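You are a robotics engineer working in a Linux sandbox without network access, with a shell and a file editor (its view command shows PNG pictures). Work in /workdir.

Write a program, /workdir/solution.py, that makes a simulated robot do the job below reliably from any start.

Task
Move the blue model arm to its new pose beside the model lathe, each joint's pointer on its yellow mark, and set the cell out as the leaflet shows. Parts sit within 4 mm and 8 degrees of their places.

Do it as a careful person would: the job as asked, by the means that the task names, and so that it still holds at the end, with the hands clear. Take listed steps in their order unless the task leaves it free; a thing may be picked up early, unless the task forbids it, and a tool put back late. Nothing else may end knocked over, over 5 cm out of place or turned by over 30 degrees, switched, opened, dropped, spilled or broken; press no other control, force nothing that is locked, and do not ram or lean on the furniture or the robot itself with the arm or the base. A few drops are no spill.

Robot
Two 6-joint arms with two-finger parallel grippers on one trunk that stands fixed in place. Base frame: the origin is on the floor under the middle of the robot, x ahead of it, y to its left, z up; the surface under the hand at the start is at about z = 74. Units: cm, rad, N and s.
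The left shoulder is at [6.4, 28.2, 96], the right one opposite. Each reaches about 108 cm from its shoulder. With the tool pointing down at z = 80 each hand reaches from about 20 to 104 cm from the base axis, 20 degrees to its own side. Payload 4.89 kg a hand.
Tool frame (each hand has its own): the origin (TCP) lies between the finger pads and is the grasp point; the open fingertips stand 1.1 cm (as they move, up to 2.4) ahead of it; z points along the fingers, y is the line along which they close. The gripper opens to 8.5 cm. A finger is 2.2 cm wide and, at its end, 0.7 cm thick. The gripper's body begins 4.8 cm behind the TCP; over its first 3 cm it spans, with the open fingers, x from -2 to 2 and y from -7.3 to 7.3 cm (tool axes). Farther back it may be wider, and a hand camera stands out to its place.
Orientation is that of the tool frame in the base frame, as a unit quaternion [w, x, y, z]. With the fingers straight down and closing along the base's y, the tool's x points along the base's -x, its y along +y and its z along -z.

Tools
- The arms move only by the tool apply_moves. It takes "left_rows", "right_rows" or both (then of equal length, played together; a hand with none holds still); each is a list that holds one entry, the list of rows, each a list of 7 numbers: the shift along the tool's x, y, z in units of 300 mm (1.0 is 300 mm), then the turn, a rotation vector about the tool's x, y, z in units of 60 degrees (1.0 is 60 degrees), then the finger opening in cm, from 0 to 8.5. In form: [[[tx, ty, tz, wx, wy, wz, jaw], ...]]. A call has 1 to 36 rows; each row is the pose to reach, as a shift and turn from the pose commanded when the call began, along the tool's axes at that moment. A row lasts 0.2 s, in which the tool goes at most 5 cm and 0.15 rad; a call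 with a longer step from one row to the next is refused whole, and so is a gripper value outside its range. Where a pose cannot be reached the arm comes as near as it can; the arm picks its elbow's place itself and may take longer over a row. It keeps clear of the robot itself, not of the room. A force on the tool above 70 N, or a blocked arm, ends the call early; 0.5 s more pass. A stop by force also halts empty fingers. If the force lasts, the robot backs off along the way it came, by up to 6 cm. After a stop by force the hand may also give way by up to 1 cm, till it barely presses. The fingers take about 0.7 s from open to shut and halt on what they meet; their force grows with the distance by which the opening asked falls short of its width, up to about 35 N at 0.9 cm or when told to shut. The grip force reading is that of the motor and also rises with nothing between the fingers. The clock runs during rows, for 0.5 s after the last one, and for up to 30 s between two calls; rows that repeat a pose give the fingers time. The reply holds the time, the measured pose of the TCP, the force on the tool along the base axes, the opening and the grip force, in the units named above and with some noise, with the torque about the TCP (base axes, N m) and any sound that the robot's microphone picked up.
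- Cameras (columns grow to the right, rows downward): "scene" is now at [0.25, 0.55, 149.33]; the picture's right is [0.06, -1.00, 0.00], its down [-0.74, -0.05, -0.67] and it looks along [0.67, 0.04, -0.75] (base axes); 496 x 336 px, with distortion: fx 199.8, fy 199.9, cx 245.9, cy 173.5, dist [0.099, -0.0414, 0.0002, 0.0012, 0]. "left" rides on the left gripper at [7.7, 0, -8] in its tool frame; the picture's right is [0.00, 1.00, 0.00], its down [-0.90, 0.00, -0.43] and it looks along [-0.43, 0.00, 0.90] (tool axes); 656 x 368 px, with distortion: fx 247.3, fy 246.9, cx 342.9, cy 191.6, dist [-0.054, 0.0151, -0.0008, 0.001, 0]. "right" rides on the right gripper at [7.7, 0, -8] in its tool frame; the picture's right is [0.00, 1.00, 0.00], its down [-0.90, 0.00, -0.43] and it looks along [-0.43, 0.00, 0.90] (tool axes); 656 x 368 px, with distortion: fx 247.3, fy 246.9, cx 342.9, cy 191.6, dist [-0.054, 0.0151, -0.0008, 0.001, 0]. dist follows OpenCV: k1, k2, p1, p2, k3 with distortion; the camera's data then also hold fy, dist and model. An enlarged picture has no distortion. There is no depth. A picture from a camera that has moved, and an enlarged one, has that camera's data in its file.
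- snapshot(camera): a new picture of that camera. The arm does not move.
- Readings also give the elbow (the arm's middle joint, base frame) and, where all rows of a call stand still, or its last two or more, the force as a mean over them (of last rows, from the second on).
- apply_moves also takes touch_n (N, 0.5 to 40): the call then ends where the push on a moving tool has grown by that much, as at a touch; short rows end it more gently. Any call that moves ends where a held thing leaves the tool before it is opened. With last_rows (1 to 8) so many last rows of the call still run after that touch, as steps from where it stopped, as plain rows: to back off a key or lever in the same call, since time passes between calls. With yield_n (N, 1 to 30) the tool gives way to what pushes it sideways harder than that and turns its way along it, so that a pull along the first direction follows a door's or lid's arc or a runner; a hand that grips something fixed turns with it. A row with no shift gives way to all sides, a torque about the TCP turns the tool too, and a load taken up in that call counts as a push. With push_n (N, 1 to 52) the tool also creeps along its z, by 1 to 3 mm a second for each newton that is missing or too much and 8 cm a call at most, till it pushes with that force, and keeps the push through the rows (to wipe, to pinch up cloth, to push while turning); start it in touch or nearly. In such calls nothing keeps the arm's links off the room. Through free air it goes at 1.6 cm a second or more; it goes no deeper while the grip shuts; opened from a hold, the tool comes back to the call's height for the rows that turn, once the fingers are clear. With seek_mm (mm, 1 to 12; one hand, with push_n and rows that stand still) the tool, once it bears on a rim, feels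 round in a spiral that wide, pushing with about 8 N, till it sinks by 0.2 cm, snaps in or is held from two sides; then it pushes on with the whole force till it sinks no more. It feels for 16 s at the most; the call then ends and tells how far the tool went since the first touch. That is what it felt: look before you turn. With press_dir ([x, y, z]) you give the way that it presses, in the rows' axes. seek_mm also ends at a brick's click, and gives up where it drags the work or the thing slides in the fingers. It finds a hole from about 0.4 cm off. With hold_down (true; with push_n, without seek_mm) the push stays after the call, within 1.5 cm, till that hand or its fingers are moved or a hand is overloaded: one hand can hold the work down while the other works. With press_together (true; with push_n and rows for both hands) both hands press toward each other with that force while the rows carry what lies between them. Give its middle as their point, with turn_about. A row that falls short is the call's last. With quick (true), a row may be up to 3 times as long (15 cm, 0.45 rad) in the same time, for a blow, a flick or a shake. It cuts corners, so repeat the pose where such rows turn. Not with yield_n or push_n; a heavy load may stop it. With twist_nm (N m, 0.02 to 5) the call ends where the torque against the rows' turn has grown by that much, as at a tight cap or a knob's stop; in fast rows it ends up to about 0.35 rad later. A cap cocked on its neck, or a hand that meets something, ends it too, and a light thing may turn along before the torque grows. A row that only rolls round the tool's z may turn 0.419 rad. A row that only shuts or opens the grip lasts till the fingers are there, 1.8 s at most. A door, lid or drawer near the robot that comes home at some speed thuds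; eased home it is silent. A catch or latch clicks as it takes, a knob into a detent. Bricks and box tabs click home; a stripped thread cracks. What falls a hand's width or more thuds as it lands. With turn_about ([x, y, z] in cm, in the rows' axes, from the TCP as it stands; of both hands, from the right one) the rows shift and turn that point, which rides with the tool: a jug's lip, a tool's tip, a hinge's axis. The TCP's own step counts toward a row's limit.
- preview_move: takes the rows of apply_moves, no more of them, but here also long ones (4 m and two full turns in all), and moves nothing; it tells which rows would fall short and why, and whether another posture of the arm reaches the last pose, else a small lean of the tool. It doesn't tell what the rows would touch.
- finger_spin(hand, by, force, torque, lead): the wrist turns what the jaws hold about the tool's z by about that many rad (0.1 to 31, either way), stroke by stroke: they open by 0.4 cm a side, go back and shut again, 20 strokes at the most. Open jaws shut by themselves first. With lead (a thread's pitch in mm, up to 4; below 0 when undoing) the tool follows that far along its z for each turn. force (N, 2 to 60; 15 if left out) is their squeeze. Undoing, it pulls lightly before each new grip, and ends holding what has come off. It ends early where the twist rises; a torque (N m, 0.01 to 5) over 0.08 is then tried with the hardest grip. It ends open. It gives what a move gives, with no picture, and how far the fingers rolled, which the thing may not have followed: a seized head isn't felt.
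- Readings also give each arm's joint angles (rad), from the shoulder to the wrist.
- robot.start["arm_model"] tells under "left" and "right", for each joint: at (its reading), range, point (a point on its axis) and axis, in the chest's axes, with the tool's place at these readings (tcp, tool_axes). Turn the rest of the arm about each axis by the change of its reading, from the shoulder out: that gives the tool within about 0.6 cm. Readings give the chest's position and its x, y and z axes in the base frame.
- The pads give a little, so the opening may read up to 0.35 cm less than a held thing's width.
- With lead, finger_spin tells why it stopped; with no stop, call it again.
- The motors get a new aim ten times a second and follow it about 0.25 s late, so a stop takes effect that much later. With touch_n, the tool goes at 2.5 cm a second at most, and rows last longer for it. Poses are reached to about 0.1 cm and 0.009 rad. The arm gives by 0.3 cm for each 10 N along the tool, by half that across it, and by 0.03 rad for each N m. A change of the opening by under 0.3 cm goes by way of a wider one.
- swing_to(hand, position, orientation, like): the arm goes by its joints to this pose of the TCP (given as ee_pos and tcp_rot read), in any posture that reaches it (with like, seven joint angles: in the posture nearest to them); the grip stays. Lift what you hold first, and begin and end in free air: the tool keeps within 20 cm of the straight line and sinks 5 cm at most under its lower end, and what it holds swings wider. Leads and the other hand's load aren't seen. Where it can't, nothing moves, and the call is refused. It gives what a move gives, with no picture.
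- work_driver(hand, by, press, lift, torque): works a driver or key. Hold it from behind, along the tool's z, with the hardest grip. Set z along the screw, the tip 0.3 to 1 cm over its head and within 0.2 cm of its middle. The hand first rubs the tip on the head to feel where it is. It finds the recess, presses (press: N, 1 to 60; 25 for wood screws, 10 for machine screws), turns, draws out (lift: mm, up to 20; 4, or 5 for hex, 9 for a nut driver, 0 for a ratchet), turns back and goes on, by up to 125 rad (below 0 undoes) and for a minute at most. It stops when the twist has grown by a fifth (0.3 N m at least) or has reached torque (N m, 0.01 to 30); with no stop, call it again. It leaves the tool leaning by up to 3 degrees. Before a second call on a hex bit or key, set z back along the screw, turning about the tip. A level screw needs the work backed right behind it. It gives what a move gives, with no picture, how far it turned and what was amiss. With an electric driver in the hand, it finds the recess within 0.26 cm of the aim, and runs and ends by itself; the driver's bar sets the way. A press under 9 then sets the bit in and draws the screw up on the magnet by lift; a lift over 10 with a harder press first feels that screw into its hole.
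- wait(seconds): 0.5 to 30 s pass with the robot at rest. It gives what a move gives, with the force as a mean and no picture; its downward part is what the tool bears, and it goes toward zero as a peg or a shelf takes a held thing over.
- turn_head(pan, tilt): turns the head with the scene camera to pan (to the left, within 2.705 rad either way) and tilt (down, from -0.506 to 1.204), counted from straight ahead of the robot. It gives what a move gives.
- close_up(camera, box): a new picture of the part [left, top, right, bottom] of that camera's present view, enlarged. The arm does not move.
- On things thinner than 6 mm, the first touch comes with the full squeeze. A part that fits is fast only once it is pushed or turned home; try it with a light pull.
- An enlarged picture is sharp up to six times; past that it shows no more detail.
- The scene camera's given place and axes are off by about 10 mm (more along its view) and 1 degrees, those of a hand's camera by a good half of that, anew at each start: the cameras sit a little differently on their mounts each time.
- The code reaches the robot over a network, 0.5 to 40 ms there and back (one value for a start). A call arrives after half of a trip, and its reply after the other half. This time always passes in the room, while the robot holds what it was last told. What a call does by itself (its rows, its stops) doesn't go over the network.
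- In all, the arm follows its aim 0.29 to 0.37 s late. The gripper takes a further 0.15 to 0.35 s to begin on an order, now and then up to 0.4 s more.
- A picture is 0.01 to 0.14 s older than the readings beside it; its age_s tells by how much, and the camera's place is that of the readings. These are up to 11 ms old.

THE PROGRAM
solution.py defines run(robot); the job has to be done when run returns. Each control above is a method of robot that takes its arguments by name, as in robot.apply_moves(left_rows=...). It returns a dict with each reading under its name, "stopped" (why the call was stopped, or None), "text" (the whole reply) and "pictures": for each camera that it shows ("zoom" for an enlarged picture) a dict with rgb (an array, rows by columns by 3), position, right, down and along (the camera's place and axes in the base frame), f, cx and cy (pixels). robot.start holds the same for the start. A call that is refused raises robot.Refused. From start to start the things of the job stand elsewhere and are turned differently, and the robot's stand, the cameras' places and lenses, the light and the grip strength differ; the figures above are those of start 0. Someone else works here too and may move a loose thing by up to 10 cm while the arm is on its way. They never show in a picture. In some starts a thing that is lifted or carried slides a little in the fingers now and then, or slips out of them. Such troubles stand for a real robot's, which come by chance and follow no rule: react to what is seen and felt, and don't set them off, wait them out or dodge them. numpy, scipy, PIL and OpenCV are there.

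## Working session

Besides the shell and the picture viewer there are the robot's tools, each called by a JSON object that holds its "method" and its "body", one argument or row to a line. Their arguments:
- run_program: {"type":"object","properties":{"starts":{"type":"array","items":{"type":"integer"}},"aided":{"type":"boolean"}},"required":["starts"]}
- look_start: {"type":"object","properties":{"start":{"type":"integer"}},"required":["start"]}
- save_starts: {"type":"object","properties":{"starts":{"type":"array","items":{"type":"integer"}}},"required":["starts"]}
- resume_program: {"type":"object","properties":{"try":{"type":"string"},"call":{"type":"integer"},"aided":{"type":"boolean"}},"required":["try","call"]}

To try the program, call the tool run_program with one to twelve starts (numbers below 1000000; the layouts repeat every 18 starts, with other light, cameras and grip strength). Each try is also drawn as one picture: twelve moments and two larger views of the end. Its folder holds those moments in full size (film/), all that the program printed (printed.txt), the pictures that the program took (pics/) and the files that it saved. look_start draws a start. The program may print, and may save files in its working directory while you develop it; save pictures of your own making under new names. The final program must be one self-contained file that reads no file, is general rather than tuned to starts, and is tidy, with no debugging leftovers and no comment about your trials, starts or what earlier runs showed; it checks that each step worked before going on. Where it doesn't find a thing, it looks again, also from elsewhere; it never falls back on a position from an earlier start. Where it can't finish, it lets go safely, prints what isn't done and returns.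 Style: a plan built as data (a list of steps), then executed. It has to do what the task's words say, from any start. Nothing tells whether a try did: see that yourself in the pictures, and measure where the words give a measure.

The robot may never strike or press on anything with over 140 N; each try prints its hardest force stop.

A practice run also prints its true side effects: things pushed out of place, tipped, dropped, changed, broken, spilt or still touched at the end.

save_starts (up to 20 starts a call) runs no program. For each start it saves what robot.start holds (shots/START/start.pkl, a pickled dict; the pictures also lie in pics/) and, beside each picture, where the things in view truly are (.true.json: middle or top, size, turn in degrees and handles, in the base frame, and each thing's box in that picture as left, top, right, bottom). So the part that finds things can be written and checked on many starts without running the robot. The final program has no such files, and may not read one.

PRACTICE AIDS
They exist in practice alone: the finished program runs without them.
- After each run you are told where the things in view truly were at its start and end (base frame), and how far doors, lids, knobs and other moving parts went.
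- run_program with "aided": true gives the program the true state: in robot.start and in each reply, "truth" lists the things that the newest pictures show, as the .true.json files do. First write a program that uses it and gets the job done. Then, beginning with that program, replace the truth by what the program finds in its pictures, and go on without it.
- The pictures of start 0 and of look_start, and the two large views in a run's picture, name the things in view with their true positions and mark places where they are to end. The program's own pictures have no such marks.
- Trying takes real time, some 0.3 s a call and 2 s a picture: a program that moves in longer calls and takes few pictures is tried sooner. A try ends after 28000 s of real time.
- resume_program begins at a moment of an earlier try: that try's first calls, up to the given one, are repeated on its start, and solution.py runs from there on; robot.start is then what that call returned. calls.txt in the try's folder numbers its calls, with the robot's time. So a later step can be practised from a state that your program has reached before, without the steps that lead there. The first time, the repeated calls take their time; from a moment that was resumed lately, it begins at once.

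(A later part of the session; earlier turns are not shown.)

View /tmp/m.png

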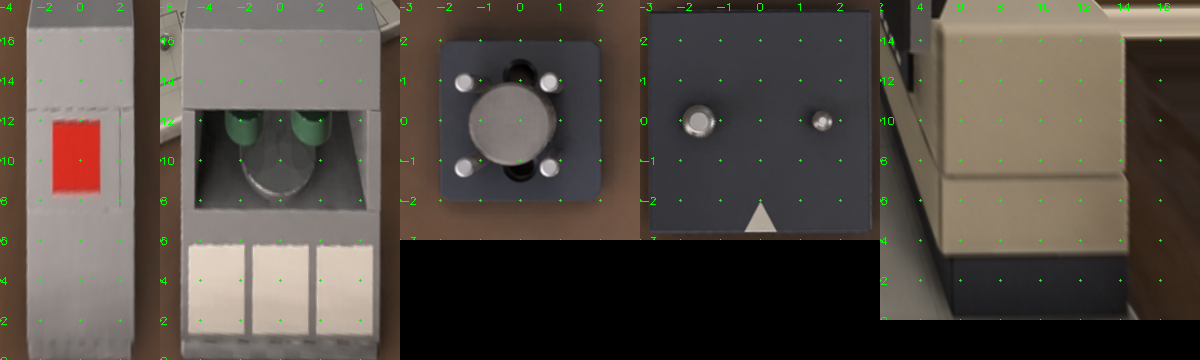

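```bash
cd /workdir; ls -la . dev runs; cat dev/p1_geometry.py dev/p2_solids.py dev/p3_models.py
```

```text
.:
total 48
drwxr-xr-x  7 agent agent  4096 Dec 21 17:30 .
drwxr-xr-x 22 root  root   4096 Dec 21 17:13 ..
drwxr-xr-x  2 agent agent  4096 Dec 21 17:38 dev
drwxr-xr-x  2 agent agent  4096 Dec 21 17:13 pics
drwxr-xr-x 11 agent agent  4096 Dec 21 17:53 runs
drwxr-xr-x 20 agent agent  4096 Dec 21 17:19 shots
-rw-r--r--  1 agent agent 10244 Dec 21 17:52 solution.py
drwxr-xr-x  3 agent agent  4096 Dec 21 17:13 start0

dev:
total 56
drwxr-xr-x 2 agent agent 4096 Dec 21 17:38 .
drwxr-xr-x 7 agent agent 4096 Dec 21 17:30 ..
-rw-r--r-- 1 agent agent 4557 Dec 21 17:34 fitcore.py
-rw-r--r-- 1 agent agent  888 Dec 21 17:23 mont.py
-rw-r--r-- 1 agent agent 1886 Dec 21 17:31 p1_geometry.py
-rw-r--r-- 1 agent agent 4613 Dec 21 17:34 p2_solids.py
-rw-r--r-- 1 agent agent  564 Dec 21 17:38 p3_models.py
-rw-r--r-- 1 agent agent  729 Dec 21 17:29 rect.py
-rw-r--r-- 1 agent agent 1864 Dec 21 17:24 x1.py
-rw-r--r-- 1 agent agent  955 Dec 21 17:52 x2.py
-rw-r--r-- 1 agent agent 2226 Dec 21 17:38 x2lib.py
-rw-r--r-- 1 agent agent 3801 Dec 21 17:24 xlib.py

runs:
total 44
drwxr-xr-x 11 agent agent 4096 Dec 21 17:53 .
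drwxr-xr-x  7 agent agent 4096 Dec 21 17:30 ..
drwxr-xr-x  4 agent agent 4096 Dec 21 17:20 002_start0
drwxr-xr-x  4 agent agent 4096 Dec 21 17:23 003_start0
drwxr-xr-x  4 agent agent 4096 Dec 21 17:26 004_start0
drwxr-xr-x  4 agent agent 4096 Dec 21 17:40 005_start0
drwxr-xr-x  4 agent agent 4096 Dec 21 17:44 006_start0
drwxr-xr-x  4 agent agent 4096 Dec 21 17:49 007_start0
drwxr-xr-x  4 agent agent 4096 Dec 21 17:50 008_start0
drwxr-xr-x  4 agent agent 4096 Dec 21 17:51 009_start0
drwxr-xr-x  4 agent agent 4096 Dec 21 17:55 010_start0
"""Set out the model cell as its leaflet shows.

Lengths are in cm, angles in degrees, and poses are 4 x 4 matrices.  A part's
own frame has its origin under the middle of its foot and its front toward -y.
"""
import itertools
from dataclasses import dataclass

import cv2
import numpy as np
from scipy.spatial.transform import Rotation


# ------------------------------------------------------------------ poses

def shift(x=0.0, y=0.0, z=0.0):
    pose = np.eye(4)
    pose[:3, 3] = x, y, z
    return pose


def turn(axis, degrees):
    i, j = {"x": (1, 2), "y": (2, 0), "z": (0, 1)}[axis]
    c, s = np.cos(np.radians(degrees)), np.sin(np.radians(degrees))
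    pose = np.eye(4)
    pose[i, i], pose[i, j], pose[j, i], pose[j, j] = c, -s, s, c
    return pose


def nudge(step):
    """The pose of a shift (three numbers) and a rotation vector (three more)."""
    pose = shift(*step[:3])
    pose[:3, :3] = cv2.Rodrigues(np.radians(np.asarray(step[3:6], float)))[0]
    return pose


def step_of(pose):
    """The reverse of nudge."""
    return np.r_[pose[:3, 3], Rotation.from_matrix(pose[:3, :3]).as_rotvec(degrees=True)]


def inverse(pose):
    back = np.eye(4)
    back[:3, :3] = pose[:3, :3].T
    back[:3, 3] = -pose[:3, :3].T @ pose[:3, 3]
    return back


def carry(pose, points):
    return np.asarray(points, float) @ pose[:3, :3].T + pose[:3, 3]


def heading(pose):
    return np.degrees(np.arctan2(pose[1, 0], pose[0, 0]))


def lean(pose):
    return np.degrees(np.arccos(np.clip(pose[2, 2], -1, 1)))


def wrap(degrees):
    return (degrees + 180.0) % 360.0 - 180.0


def norm(vectors):
    return np.linalg.norm(vectors, axis=-1)


def spread(low, high, pitch):
    """The middles of equal pieces, about pitch long, between low and high."""
    count = max(1, int(round(abs(high - low) / pitch)))
    return low + (high - low) * (np.arange(count) + 0.5) / count


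# ------------------------------------------------------------------ solids

@dataclass
class Solid:
    """A box, or a cylinder round its own z, on one link of a thing."""
    pose: np.ndarray
    half: np.ndarray
    colour: str
    round: bool = False
    link: int = 0
    sharp: bool = True

    def entry(self, start, points, shrink=0.03):
        """How far (0 to 1) each line from start to a point runs before it enters; inf if never."""
        back = inverse(self.pose)
        origin = carry(back, start)
        way = carry(back, points) - origin
        way[np.abs(way) < 1e-9] = 1e-9
        half = np.maximum(self.half - shrink, 1e-3)
        one, other = (-half - origin) / way, (half - origin) / way
        first, last = np.minimum(one, other), np.maximum(one, other)
        if self.round:
            a = (way[:, :2] ** 2).sum(1)
            b = way[:, :2] @ origin[:2]
            square = b * b - a * (origin[:2] @ origin[:2] - half[0] ** 2)
            root = np.sqrt(np.maximum(square, 0))
            first[:, 0] = first[:, 1] = np.where(square > 0, (-b - root) / a, np.inf)
            last[:, 0] = last[:, 1] = (-b + root) / a
        first, last = first.max(1), last.min(1)
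        return np.where((first < last) & (last > 0), first, np.inf)

    def distance(self, points):
        """The distance of the points from the surface, below zero inside."""
        local = carry(inverse(self.pose), points)
        out = np.abs(local) - self.half
        if self.round:
            out = np.stack([norm(local[..., :2]) - self.half[0], out[..., 2]], -1)
        return norm(np.maximum(out, 0)) + np.minimum(out.max(-1), 0)

    def edges(self, eye, pitch):
        """Points on the edges and on the outline as seen from eye, and their directions."""
        points, ways = [], []
        if self.round:
            radius, _, half = self.half
            for a in spread(0, 2 * np.pi, min(pitch / radius, 0.6)):
                for z in (-half, half):
                    points.append([radius * np.cos(a), radius * np.sin(a), z])
                    ways.append([-np.sin(a), np.cos(a), 0])
            x, y, _ = carry(inverse(self.pose), eye)
            if np.hypot(x, y) > 1.5 * radius:
                for side in (-1, 1):
                    a = np.arctan2(y, x) + side * np.arccos(radius / np.hypot(x, y))
                    for z in spread(-half, half, pitch):
                        points.append([radius * np.cos(a), radius * np.sin(a), z])
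                        ways.append([0, 0, 1])
        else:
            for axis, u, v in itertools.product(range(3), (-1, 1), (-1, 1)):
                if self.half[axis] > 0.2:
                    for along in spread(0.1 - self.half[axis], self.half[axis] - 0.1, pitch):
                        point = np.roll([0.0, u, v], axis) * self.half
                        point[axis] = along
                        points.append(point)
                        ways.append(np.eye(3)[axis])
        return carry(self.pose, points), np.array(ways, float) @ self.pose[:3, :3].T

    def skin(self, pitch):
        """Points all over the surface."""
        ticks = [np.linspace(-h, h, int(np.ceil(2 * h / pitch)) + 1) for h in self.half]
        grid = np.stack(np.meshgrid(*ticks, indexing="ij"), -1).reshape(-1, 3)
        grid = grid[(np.abs(grid) >= self.half - 1e-9).any(1)]
        if self.round:
            grid[:, :2] *= (np.abs(grid[:, :2]).max(1) / np.maximum(norm(grid[:, :2]), 1e-9))[:, None]
        return carry(self.pose, grid)

    def moved(self, pose):
        return Solid(pose @ self.pose, self.half, self.colour, self.round, self.link, self.sharp)


def box(colour, xs, ys, zs, link=0, sharp=True):
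    """A box; each span is a pair of bounds, or a width about zero."""
    spans = np.array([(-s / 2, s / 2) if np.isscalar(s) else s for s in (xs, ys, zs)], float)
    return Solid(shift(*spans.mean(1)), np.abs(np.diff(spans)[:, 0]) / 2, colour, False, link, sharp)


def rod(colour, radius, axis, span, at=(0, 0, 0), link=0, sharp=True):
    """A cylinder along one axis, through the point at."""
    low, high = (-span / 2, span / 2) if np.isscalar(span) else span
    onto = {"x": turn("y", 90), "y": turn("x", -90), "z": np.eye(4)}[axis]
    pose = shift(*at) @ onto @ shift(z=(low + high) / 2)
    return Solid(pose, np.array([radius, radius, (high - low) / 2]), colour, True, link, sharp)


def hidden(solids, eye, points):
    """Which of the points the solids hide from eye."""
    covered = np.zeros(len(points), bool)
    for solid in solids:
        covered |= solid.entry(eye, points) < 1
    return covered


# ------------------------------------------------------------------ the things of the cell

BOARD = box("board", 44, 30, (-1.2, 0))
PEG_HEIGHT = 1.1
JOINTS = ("turret", "shoulder", "elbow", "wrist")


def arm_links(angles):
    """The poses of the model arm's five links in the frame of its base."""
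    turret = turn("z", angles[0])
    upper = turret @ shift(z=6.0) @ turn("y", angles[1])
    fore = upper @ shift(z=10.5) @ turn("y", angles[2])
    hand = fore @ shift(x=9.5) @ turn("y", angles[3])
    return np.array([np.eye(4), turret, upper, fore, hand])
```

```bash
cd /workdir; cat dev/fitcore.py dev/x2lib.py dev/xlib.py dev/mont.py; cat /tmp/cal3.py
```

```text
def sample(image, pixels):
    pixels = np.asarray(pixels, np.float32)
    flat = pixels.reshape(-1, 2)
    width = 1024
    padded = np.zeros((-(-len(flat) // width) * width, 2), np.float32)
    padded[:len(flat)] = flat
    values = cv2.remap(image, padded.reshape(-1, width, 2), None, cv2.INTER_LINEAR, borderMode=cv2.BORDER_REPLICATE)
    return values.reshape(len(padded), -1)[:len(flat)].reshape(pixels.shape[:-1] + image.shape[2:])

class View:
    def __init__(self, pic, camera):
        self.camera=camera; self.name=pic.get('name')
        self.given=shift(*pic['position']); self.given[:3,:3]=Rotation.from_matrix(np.column_stack([pic['right'],pic['down'],pic['along']])).as_matrix()
        self.focal=pic['f']; self.centre=np.array([pic['cx'],pic['cy']]); self.rgb=pic['rgb']; self.size=np.array(pic['rgb'].shape[1::-1])
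        self.tone=cv2.GaussianBlur(np.log(pic['rgb'].astype(np.float32)+20),(0,0),0.6)
    def pixels(self, seen): return self.focal*seen[...,:2]/np.maximum(seen[...,2:],1e-3)+self.centre
    def holds(self, px, rim=3): return ((px>rim)&(px<self.size-1-rim)).all(-1)

def crossings(view, pixels, across, scale, reach, ink):
    """Where edges (or inked lines) cross each point's normal: offsets in cm and weights, three per point."""
    pitch = max(0.6 / np.median(scale), reach / 14)
    steps = int(np.ceil(reach / pitch)) + 3
    offsets = np.arange(-steps, steps + 1) * pitch
    along = across[:, ::-1] * [-1, 1]
    line = pixels[:, None] + across[:, None] * (offsets * scale[:, None])[..., None]
    side = (along * np.maximum(1.0, 0.05 * scale)[:, None])[:, None]
    profile = sum(sample(view.tone, line + k * side) for k in (-2, -1, 0, 1, 2)) / 5
    if ink:
        grey = profile.mean(2)
        gap = min(max(2, int(round(0.1 / pitch))), steps - 2)
        response = np.minimum(np.roll(grey, gap, 1), np.roll(grey, -gap, 1)) - grey
        middle = (np.roll(grey, gap, 1) + np.roll(grey, -gap, 1)) / 2 - grey
        response = np.where(response > 0.01, middle, 0)
    else:
        gap = 2
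        response = norm(np.roll(profile, 1, 1) + np.roll(profile, 2, 1) / 2 - np.roll(profile, -1, 1) - np.roll(profile, -2, 1) / 2) / 2.6
    before, after = np.roll(response, 1, 1), np.roll(response, -1, 1)
    peak = (response > before) & (response >= after) & (response > 0.025)
    peak[:, :gap + 1] = peak[:, -gap - 1:] = False
    exact = offsets + pitch * (after - before) / np.maximum(2 * (2 * response - before - after), 1e-6)
    strength = np.where(peak, response, 0)
    best = np.argsort(-strength, 1)[:, :3]
    strength = np.take_along_axis(strength, best, 1)
    return np.take_along_axis(exact, best, 1), strength / (strength + (0.04 if ink else 0.1))

def align(views, marks, seen, x, slack, reaches, ink=False, verbose=False):
    """marks(x,view)->tag ; seen(x,view,tag)->points in the camera frame, and points a little further along the edge"""
    x0 = x = np.array(x, float); slack=np.array(slack,float)
    for reach in reaches:
        slopes, offsets, weights, owner = [], [], [], []
        for vi,view in enumerate(views):
            tag = marks(x, view)
            p, q = seen(x, view, tag)
            if len(p)==0: continue
            px = view.pixels(p); way = view.pixels(q) - px; scale = view.focal / norm(p)
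            ok = view.holds(px) & (norm(way) > 0.25*0.01*scale)
            if ok.sum()<3: continue
            across = (way[:, ::-1] * [-1, 1] / np.maximum(norm(way),1e-9)[:, None])[ok]
            o, w = crossings(view, px[ok], across, scale[ok], reach, ink)
            J = np.stack([((view.pixels(seen(x + d, view, tag)[0])[ok] - px[ok]) * across).sum(1) / scale[ok] / 1e-3 for d in np.eye(len(x)) * 1e-3], 1)
            slopes.append(J); offsets.append(o); weights.append(w); owner+= [vi]*len(J)
        J, o, w = np.vstack(slopes), np.vstack(offsets), np.vstack(weights)
        step = np.zeros(len(x))
        for width in reach * np.geomspace(0.7, 0.2, 8):
            miss = o - (J @ step)[:, None]
            pull = w * np.exp(-0.5 * (miss / width) ** 2)
            total = pull.sum(1); aim = (pull * o).sum(1) / np.maximum(total, 1e-9)
            weight = np.minimum(total, 1) / 0.15 ** 2
            step = np.linalg.solve(J.T @ (weight[:, None] * J) + np.diag(slack ** -2.0), J.T @ (weight * aim) + (x0 - x) / slack ** 2)
        x = x + step
        res=np.where(w>0.2,np.abs(o-(J@step)[:,None]),9).min(1); owner=np.array(owner)
        if verbose: print(reach,np.round(x,3),(res<0.05).mean().round(2),np.median(res).round(4))
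    return x,res,owner
import pickle,time
LOG=open('log.txt','w')
def log(*a): print(*a,file=LOG,flush=True)
def tool_down(yaw): return turn('z',yaw)@np.diag([-1.,1,-1,1])
def reading(r,h):
    w,x,y,z=r[h+'_tcp_rot']; T=shift(*r[h+'_ee_pos']); T[:3,:3]=Rotation.from_quat([x,y,z,w]).as_matrix(); return T
CAM=shift(7.7,0,-8); CAM[:3,:3]=np.array([[0,1,0],[-0.9021,0,-0.4315],[-0.4315,0,0.9021]]).T
class H:
    def __init__(s,robot,side): s.r=robot; s.side=side; s.last=robot.start; s.jaw=robot.start[side+'_finger_gap']; s.jaw=min(s.jaw,8.5)
    @property
    def pose(s): return reading(s.last,s.side)
    def send(s,poses,jaw=None,**kw):
        if jaw is not None: s.jaw=jaw
        base=s.pose
        for i in range(0,len(poses),36):
            ch=poses[i:i+36]; rows=[[*map(float,step_of(inverse(base)@p)/[30,30,30,60,60,60]),s.jaw] for p in ch]
            s.last=s.r.apply_moves(**{s.side+'_rows':[rows]},**kw); base=ch[-1]
            if s.last['stopped']: log('  stopped',s.last['stopped']); break
        return s.last
    def go(s,*way,speed=3.5,spin=7.5,rest=3,jaw=None,**kw):
        a=s.pose; out=[]
        for b in way:
            d=step_of(inverse(a)@b); n=int(np.ceil(max(norm(d[:3])/speed,norm(d[3:])/spin)*1.5))+1
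            for t in np.arange(1,n+1)/n: out.append(a@nudge(d*t*t*(3-2*t)))
            a=b
        return s.send(out+[a]*rest,jaw,**kw)
    def grip(s,j): return s.send([s.pose]*6,j)
    def rep(s,tag,goal=None):
        r=s.last;h=s.side
        log(tag,r['clock'],r[h+'_ee_pos'],'' if goal is None else np.round(step_of(inverse(goal)@s.pose),2).tolist(),'F',r[h+'_force'],'M',r[h+'_moment'],'gap',r[h+'_finger_gap'],r[h+'_grasp_force'],[l for l in r['text'].split('\n') if not l.startswith(('left_','right_','clock','chest','head'))])
    def wait(s,t=1): s.last=s.r.wait(seconds=t)
PICS=[]
def zoom(robot,cam,box,name):
    r=robot.close_up(camera=cam,box=box); p=dict(r['pictures']['zoom']); p['name']=name; p['hand']=cam; PICS.append(p); pickle.dump(PICS,open('pics.pkl','wb'))
    if r.get('truth'): log('   truth',[(t['name'][6:],t['centre'],t.get('yaw'),t.get('tilt')) if 'yaw' in t else (t['name'][6:],t['now']) for t in r['truth'] if any(k in t['name'] for k in ('arm','plinth','wrist','turret'))])
import numpy as np, cv2, pickle, time
from scipy.spatial.transform import Rotation as Rot
CAM_P=np.array([7.7,0,-8.0])
CAM_R=np.array([[0,1,0],[-0.9021,0,-0.4315],[-0.4315,0,0.9021]]).T   # columns right, down, along in tool
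def unit(v): v=np.asarray(v,float); return v/np.linalg.norm(v)
def down(yaw_deg):
    return Rot.from_euler('z',yaw_deg,degrees=True).as_matrix()@np.diag([-1.,1,-1])
def q2R(q): return Rot.from_quat([q[1],q[2],q[3],q[0]]).as_matrix()
def R2q(R):
    q=Rot.from_matrix(R).as_quat(); return [float(q[3]),float(q[0]),float(q[1]),float(q[2])]
class Bot:
    def __init__(s,robot):
        s.r=robot; s.last=robot.start; s.jaw={'left':8.5,'right':8.5}; s.n=0; s.log=[]
    def pose(s,h): return np.array(s.last[h+'_ee_pos'],float), q2R(s.last[h+'_tcp_rot'])
    def path(s,h,way,step=4.0,ang=0.13,**kw):
        p0,R0=s.pose(h); pts=[]; p,R=p0,R0; j=s.jaw[h]
        for w in way:
            p1,R1=np.asarray(w[0],float),w[1]; j=w[2] if len(w)>2 and w[2] is not None else j
            rv=Rot.from_matrix(R.T@R1).as_rotvec()
            n=max(1,int(np.ceil(max(np.linalg.norm(p1-p)/step,np.linalg.norm(rv)/ang))))
            for i in range(1,n+1): pts.append((p+(p1-p)*i/n,R@Rot.from_rotvec(rv*i/n).as_matrix(),j))
            p,R=p1,R1
        while pts:
            chunk,pts=pts[:36],pts[36:]
            rows=[[*(R0.T@(p-p0)/30),*(Rot.from_matrix(R0.T@R).as_rotvec()/(np.pi/3)),j] for p,R,j in chunk]
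            s.last=s.r.apply_moves(**{h+'_rows':[[[float(x) for x in r] for r in rows]]},**kw)
            s.jaw[h]=chunk[-1][2]
            if s.last['stopped']: print('STOPPED',s.last['stopped']); break
            p0,R0=chunk[-1][0],chunk[-1][1]
        return s.last
    def goto(s,h,p,R,jaw=None,**kw):
        r=s.path(h,[(p,R,jaw),(p,R,jaw),(p,R,jaw)],**kw); pm,Rm=s.pose(h)
        e=np.linalg.norm(pm-p)
        if e>0.5: print('short',h,np.round(p,1),pm,r['text'][:200].replace('\n','|'))
        return r
    def view_pose(s,target,az,el,dist,flip=False):
        # camera looks at the target heading az (deg), el below the horizon
        a,e=np.radians(az),np.radians(el)
        along=np.array([np.cos(a)*np.cos(e),np.sin(a)*np.cos(e),-np.sin(e)])
        right=np.array([-np.sin(a),np.cos(a),0])*(-1 if flip else 1)
        dn=np.cross(along,right)
        R=np.column_stack([right,dn,along])@CAM_R.T
        c=np.asarray(target,float)-dist*along
        return c-R@CAM_P,R
    def cam(s,h):
        p,R=s.pose(h); return p+R@CAM_P,R@CAM_R
    def zoom(s,h,target,half,name=None):
        c,C=s.cam(h); v=C.T@(np.asarray(target,float)-c)
        u=342.9+247.3*v[0]/v[2]; w=191.6+247*v[1]/v[2]; hh=247.3*half/v[2]; hw=hh*656/368
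        u=np.clip(u,hw,656-hw); w=np.clip(w,hh,368-hh)
        r=s.r.close_up(camera=h,box=[int(max(0,u-hw)),int(max(0,w-hh)),int(min(656,u+hw)),int(min(368,w+hh))])
        return s.keep(r,'zoom',h,name)
    def snap(s,cam,name=None):
        return s.keep(s.r.snapshot(camera=cam),cam,cam,name)
    def keep(s,r,key,h,name):
        pic=dict(r['pictures'][key]); pic['name']=name; pic['hand']=h; pic['truth']=r.get('truth')
        if h!='scene': pic['tool']=s.pose(h)
        s.log.append(pic); return pic
    def save(s): pickle.dump(s.log,open('pics.pkl','wb'))
    def view(s,h,target,az,el,dist,half,name,full=False):
        p,R=s.view_pose(target,az,el,dist)
        p0,R0=s.pose(h)
        # turn by way of yaw, so that the wrist never winds up
        y0=np.degrees(np.arctan2(-R0[0,1],R0[1,1])); n=int(abs(az-y0)//80)
        way=[(p0+(p-p0)*i/(n+1)+[0,0,3],down(y0+(az-y0)*i/(n+1))) for i in range(1,n+1)]
        s.path(h,way+[(p,R)]*3)
        pm,Rm=s.pose(h)
        if np.linalg.norm(pm-p)>0.5: print('short',name,np.round(p,1),pm)
        if full: s.snap(h,name+'_full')
        return s.zoom(h,target,half,name)
import sys,pickle,numpy as np,cv2
# usage: mont.py run cols scale names...
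run,cols,sc=sys.argv[1],int(sys.argv[2]),float(sys.argv[3]); names=sys.argv[4:]
import glob,fnmatch
pics=pickle.load(open(glob.glob(f'/workdir/runs/{run}*/pics.pkl')[0],'rb'))
ims=[]
for i,p in enumerate(pics):
    if names and not any(fnmatch.fnmatch(str(p['name']),n) or n==str(i) for n in names): continue
    im=cv2.cvtColor(p['rgb'],cv2.COLOR_RGB2BGR)
    if p['down'][2]>0.05: im=im[::-1,::-1]
    c=np.zeros((372,660,3),np.uint8); im=im[:372,:660]; c[:im.shape[0],:im.shape[1]]=im
    c=cv2.resize(c,None,fx=sc,fy=sc,interpolation=cv2.INTER_AREA if sc<1 else cv2.INTER_CUBIC)
    cv2.putText(c,f'{i} {p["name"]}',(3,14),0,0.45,(0,255,0),1); ims.append(c)
while len(ims)%cols: ims.append(np.zeros_like(ims[0]))
cv2.imwrite('/tmp/m.png',np.vstack([np.hstack(ims[i:i+cols]) for i in range(0,len(ims),cols)]))
for f in ['p1_geometry','p2_solids','fitcore']: exec(open(f'/workdir/dev/{f}.py').read())
import pickle; np.set_printoptions(suppress=True,linewidth=220)
pics=pickle.load(open('/workdir/runs/004_start0/pics.pkl','rb'))
views=[View(p,p['hand']) for p in pics if 'dist' not in p and (p['name'].startswith(('board','pegs','arm_','fence_x','fence_top','fence_end','drill26','drill116','drill-154')))]
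RECT=np.array([[7.5,-8.5,5.75,5.75],[15,-2.5,4.95,6.55],[16.5,8.8,5.55,10.15],[20.5,-8,2.35,10.15],[-19.5,-8,2.35,10.15],[-2,-10.5,4.15,4.15]])
U=np.array([u for a in spread(-.45,.45,0.06) for u in [[a,-.5,1,0],[a,.5,1,0],[-.5,a,0,1],[.5,a,0,1]]])
G=np.array([[x,y,0,1] for x in range(-20,21,5) for y in spread(-14,3,0.6)]+[[x,y,1,0] for y in (-10,-5,0) for x in spread(-21,21,0.6)],float)
def seen(x,v,tag):
    R=RECT+x[19:].reshape(-1,4)
    P=np.vstack([r[:2]+U[:,:2]*r[2:] for r in R]+[G[:,:2]+x[17:19]]); T=np.vstack([U[:,2:]]*len(R)+[G[:,2:]])
    P=np.c_[P,np.zeros(len(P))]; T=np.c_[T,np.zeros(len(P))]
    C=inverse(v.given@nudge(x[4:10] if v.camera=='left' else x[10:16]))@shift(*x[:3])@turn('z',x[3])
    k=np.array([1+x[16],1+x[16],1])
    return carry(C,P)*k,carry(C,P+.01*T)*k
for fs in (0.02,1e-5):
    x0=np.r_[64.11,5.08,75.2,-90,-0.4,-0.12,-1.47,0.09,0.55,0.25,-0.1,0.23,-1.18,0.1,0.34,-0.41,0,0,0,np.zeros(24)]; sl=np.r_[5,5,1,5,[.6]*12,fs,.1,.1,[.03]*24]
    x,res,own=align(views,lambda x,v:None,seen,x0,sl,[.3,.2,.15,.12,.12],ink=True)
    print(np.round(x[:19],3)); print(np.round(RECT+x[19:].reshape(-1,4),2).tolist())
print([(v.name,round(float(np.median(res[(own==i)&(res<.1)])),3)) for i,v in enumerate(views) if ((own==i)&(res<.1)).any()])
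pickle.dump(x,open('/tmp/cal0.pkl','wb'))
```

```bash
cd /workdir; cat dev/x2.py; tail -40 solution.py | head -60; python3 - <<'E'
import pickle,json
s=pickle.load(open('shots/0/start.pkl','rb'))
print(s.keys())
print(s['text'][:3000])
print(json.dumps(s['arm_model']['left']))
print({k:(v if k!='rgb' else v.shape) for k,v in s['pictures']['scene'].items()})
E
ls shots/0 shots/0/pics; cat shots/0/pics/*scene.true.json | head -c 4000
```

```text
def run(robot):
    L,R=H(robot,'left'),H(robot,'right')
    B=shift(64.12,5.06,75.2)@turn('z',-90); A=B@shift(7.5,-8.5,2.2)
    def see(n): zoom(robot,'scene',[230,135,314,192],n)
    def arc(G,link,q0,q1,n,extra=0):
        out=[]
        for t in np.arange(1,n+1)/n:
            q=np.array(q0)+(np.array(q1)-q0)*t; out.append(A@arm_links(q)[link]@G@turn('y',extra*t))
        return out
    R.grip(4); R.rep('open'); see('open')
    for i in range(2): R.go(R.pose@shift(z=-2)); R.rep('up'); see('up')
    R.go(R.pose@shift(z=-4))
    for a,b in [(15,-15),(-15,-45)]:
        G=shift(3.5,0,0)@turn('y',25-45-a)@tool_down(180)@shift(z=-1.0); g=A@arm_links([0,30,15,a])[4]@G
        R.go(g@shift(z=-6)); R.go(g,speed=1.0); R.go(g); R.grip(0); R.rep('grip',g); see('wgrip')
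        way=arc(G,4,[0,30,15,a],[0,30,15,b],12)
        R.send(way+way[-1:]*2); R.rep(str(b),way[-1]); see(str(b))
        R.grip(4); R.go(R.pose@shift(z=-6),speed=1.0); see('free')
        base=s.pose
        for i in range(0,len(poses),36):
            ch=poses[i:i+36]; rows=[[*map(float,step_of(inverse(base)@p)/[30,30,30,60,60,60]),s.jaw] for p in ch]
            s.last=s.r.apply_moves(**{s.side+'_rows':[rows]},**kw); base=ch[-1]
            if s.last['stopped']: log('  stopped',s.last['stopped']); break
        return s.last
    def go(s,*way,speed=3.5,spin=7.5,rest=3,jaw=None,**kw):
        a=s.pose; out=[]
        for b in way:
            d=step_of(inverse(a)@b); n=int(np.ceil(max(norm(d[:3])/speed,norm(d[3:])/spin)*1.5))+1
            for t in np.arange(1,n+1)/n: out.append(a@nudge(d*t*t*(3-2*t)))
            a=b
        return s.send(out+[a]*rest,jaw,**kw)
    def grip(s,j): return s.send([s.pose]*6,j)
    def rep(s,tag,goal=None):
        r=s.last;h=s.side
        log(tag,r['clock'],r[h+'_ee_pos'],'' if goal is None else np.round(step_of(inverse(goal)@s.pose),2).tolist(),'F',r[h+'_force'],'M',r[h+'_moment'],'gap',r[h+'_finger_gap'],r[h+'_grasp_force'],[l for l in r['text'].split('\n') if not l.startswith(('left_','right_','clock','chest','head'))])
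    def wait(s,t=1): s.last=s.r.wait(seconds=t)
PICS=[]
def zoom(robot,cam,box,name):
    r=robot.close_up(camera=cam,box=box); p=dict(r['pictures']['zoom']); p['name']=name; p['hand']=cam; PICS.append(p); pickle.dump(PICS,open('pics.pkl','wb'))
    if r.get('truth'): log('   truth',[(t['name'][6:],t['centre'],t.get('yaw'),t.get('tilt')) if 'yaw' in t else (t['name'][6:],t['now']) for t in r['truth'] if any(k in t['name'] for k in ('arm','plinth','wrist','turret'))])
def run(robot):
    L,R=H(robot,'left'),H(robot,'right')
    B=shift(64.12,5.06,75.2)@turn('z',-90); A=B@shift(7.5,-8.5,2.2)
    def see(n): zoom(robot,'scene',[230,135,314,192],n)
    def arc(G,link,q0,q1,n,extra=0):
        out=[]
        for t in np.arange(1,n+1)/n:
            q=np.array(q0)+(np.array(q1)-q0)*t; out.append(A@arm_links(q)[link]@G@turn('y',extra*t))
        return out
    R.grip(4); R.rep('open'); see('open')
    for i in range(2): R.go(R.pose@shift(z=-2)); R.rep('up'); see('up')
    R.go(R.pose@shift(z=-4))
    for a,b in [(15,-15),(-15,-45)]:
        G=shift(3.5,0,0)@turn('y',25-45-a)@tool_down(180)@shift(z=-1.0); g=A@arm_links([0,30,15,a])[4]@G
        R.go(g@shift(z=-6)); R.go(g,speed=1.0); R.go(g); R.grip(0); R.rep('grip',g); see('wgrip')
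        way=arc(G,4,[0,30,15,a],[0,30,15,b],12)
        R.send(way+way[-1:]*2); R.rep(str(b),way[-1]); see(str(b))
        R.grip(4); R.go(R.pose@shift(z=-6),speed=1.0); see('free')
dict_keys(['stopped', 'text', 'clock', 'left_ee_pos', 'left_tcp_rot', 'left_force', 'left_moment', 'left_finger_gap', 'left_grasp_force', 'left_joint angles', 'left_elbow', 'right_ee_pos', 'right_tcp_rot', 'right_force', 'right_moment', 'right_finger_gap', 'right_grasp_force', 'right_joint angles', 'right_elbow', 'chest position', 'chest axes', 'head pan, tilt', 'pictures', 'arm_model'])
clock: 0.0
left_ee_pos: [59.53, 29.99, 113.77]
left_tcp_rot: [0.0, 0.0, 1.0, 0.0]
left_force: [-1.0, 0.2, 0.2]
left_moment: [-0.02, 0.01, 0.0]
left_finger_gap: 8.53
left_grasp_force: 0.0
left_joint angles: [-0.026, 0.094, 0.0, 1.485, 1.58, 1.571, -0.026]
left_elbow: [9.93, 41.39, 138.39]
right_ee_pos: [53.92, -15.35, 105.59]
right_tcp_rot: [0.0, 0.0, 1.0, 0.0]
right_force: [0.7, -0.2, -0.4]
right_moment: [0.02, 0.02, -0.05]
right_finger_gap: 8.53
right_grasp_force: 0.1
right_joint angles: [0.262, 0.115, 0.0, 1.672, 1.787, 1.571, 0.26]
right_elbow: [10.58, -40.11, 137.99]
chest position: [0.01, 0.01, 95.98]
chest axes: [[1.0, 0.0, 0.0], [0.0, 1.0, 0.0], [0.0, 0.0, 1.0]]
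head pan, tilt: [0.061, 0.841]
{"at": [-0.02583, 0.09425, 0.0, 1.4858, 1.58022, 1.57045, -0.02566], "range": [[-2.96706, 2.96706], [-1.65806, 1.95477], [0.0, 0.0], [0.03491, 2.86234], [-1.15192, 4.76475], [-2.96706, 2.96706], [-3.05433, 3.05433]], "point": [[6.0, 42.0, 0.0], [6.36, 28.2, 0.0], [6.36, 28.2, 0.0], [10.01, 41.4, 42.31], [49.2, 42.42, 41.95], [49.53, 29.72, 41.95], [59.53, 29.98, 31.95]], "axis": [[0.0, 0.0, -1.0], [-0.0258, 0.9997, 0.0], [0.0, 0.0, 0.0], [-0.0258, 0.9997, 0.0], [0.0258, -0.9997, 0.0], [0.9997, 0.0258, 0.0002], [-0.0002, 0.0003, 1.0]], "slides": [false, false, false, false, false, false, false], "tcp": [59.53, 29.97, 17.75], "tool_axes": [[-1.0, -0.0002, -0.0002], [-0.0002, 1.0, -0.0003], [0.0002, -0.0003, -1.0]]}
{'position': array([  0.25,   0.55, 149.33]), 'right': array([ 0.0615, -0.9981,  0.    ]), 'down': array([-0.7442, -0.0459, -0.6664]), 'along': array([ 0.6651,  0.041 , -0.7456]), 'f': 199.8, 'cx': 245.9, 'cy': 173.5, 'fy': 199.9, 'dist': array([ 0.099 , -0.0414,  0.0002,  0.0012,  0.    ]), 'model': 'radial', 'age_s': 0.024, 'rgb': (336, 496, 3)}
shots/0:
pics
start.pkl

shots/0/pics:
000_left.json
000_left.png
000_left.true.json
000_right.json
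000_right.png
000_right.true.json
000_scene.json
000_scene.png
000_scene.true.json
{"time_s": 0.0, "things": [{"name": "model plinth", "centre": [51.5, -25.1, 75.6], "size": [5.6, 5.6, 3.3], "yaw": 116.0, "tilt": 0, "foot_top_z": [74.0, 77.3], "box": [303, 191, 323, 208]}, {"name": "model station", "centre": [55.7, -38.9, 77.9], "size": [5.0, 6.6, 7.8], "yaw": -74.0, "tilt": 0, "foot_top_z": [74.0, 81.8], "box": [335, 179, 358, 202]}, {"name": "model drilling machine", "centre": [65.9, -25.5, 82.2], "size": [5.4, 10.0, 16.5], "yaw": 112.0, "tilt": 0, "foot_top_z": [74.0, 90.5], "box": [298, 141, 330, 184]}, {"name": "model magazine", "centre": [81.8, 33.2, 77.5], "size": [4.0, 4.0, 7.0], "yaw": 146.0, "tilt": 0, "foot_top_z": [74.0, 81.0], "box": [191, 137, 201, 151]}, {"name": "model fence", "centre": [59.6, 35.9, 79.0], "size": [2.2, 10.0, 10.0], "yaw": -88.0, "tilt": 0, "foot_top_z": [74.0, 84.0], "box": [170, 157, 184, 188]}, {"name": "model fence", "centre": [66.1, 45.2, 79.0], "size": [2.2, 10.0, 10.0], "yaw": -111.0, "tilt": 0, "foot_top_z": [74.0, 84.0], "box": [149, 146, 172, 175]}, {"name": "blue model arm", "centre": [58.7, 17.3, 76.3], "size": [5.6, 5.6, 2.2], "yaw": -83.0, "tilt": 0, "foot_top_z": [75.2, 77.4], "box": [211, 174, 224, 186]}, {"name": "model forearm", "centre": [58.6, 18.5, 87.9], "moves": "turns", "axis": [0.99, 0.13, 0.0], "pivot": [58.0, 22.5, 90.3], "now": 60.0, "shut_open": [-75.0, 60.0], "box": [191, 153, 225, 169]}, {"name": "model upper arm", "centre": [58.3, 20.6, 86.9], "moves": "turns", "axis": [0.99, 0.13, 0.0], "pivot": [58.7, 17.3, 81.2], "now": -30.0, "shut_open": [-60.0, 75.0], "box": [196, 153, 219, 178]}, {"name": "model wrist", "centre": [59.3, 12.8, 84.0], "moves": "turns", "axis": [0.99, 0.13, 0.0], "pivot": [59.1, 14.4, 85.5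], "now": 15.0, "shut_open": [-90.0, 90.0], "box": [220, 166, 231, 172]}, {"name": "model turret", "centre": [58.7, 17.3, 80.3], "moves": "turns", "axis": [0.0, 0.0, 1.0], "pivot": [58.7, 17.3, 77.4], "now": 0.0, "shut_open": [-165.0, 165.0], "box": [211, 167, 222, 181]}]}
```

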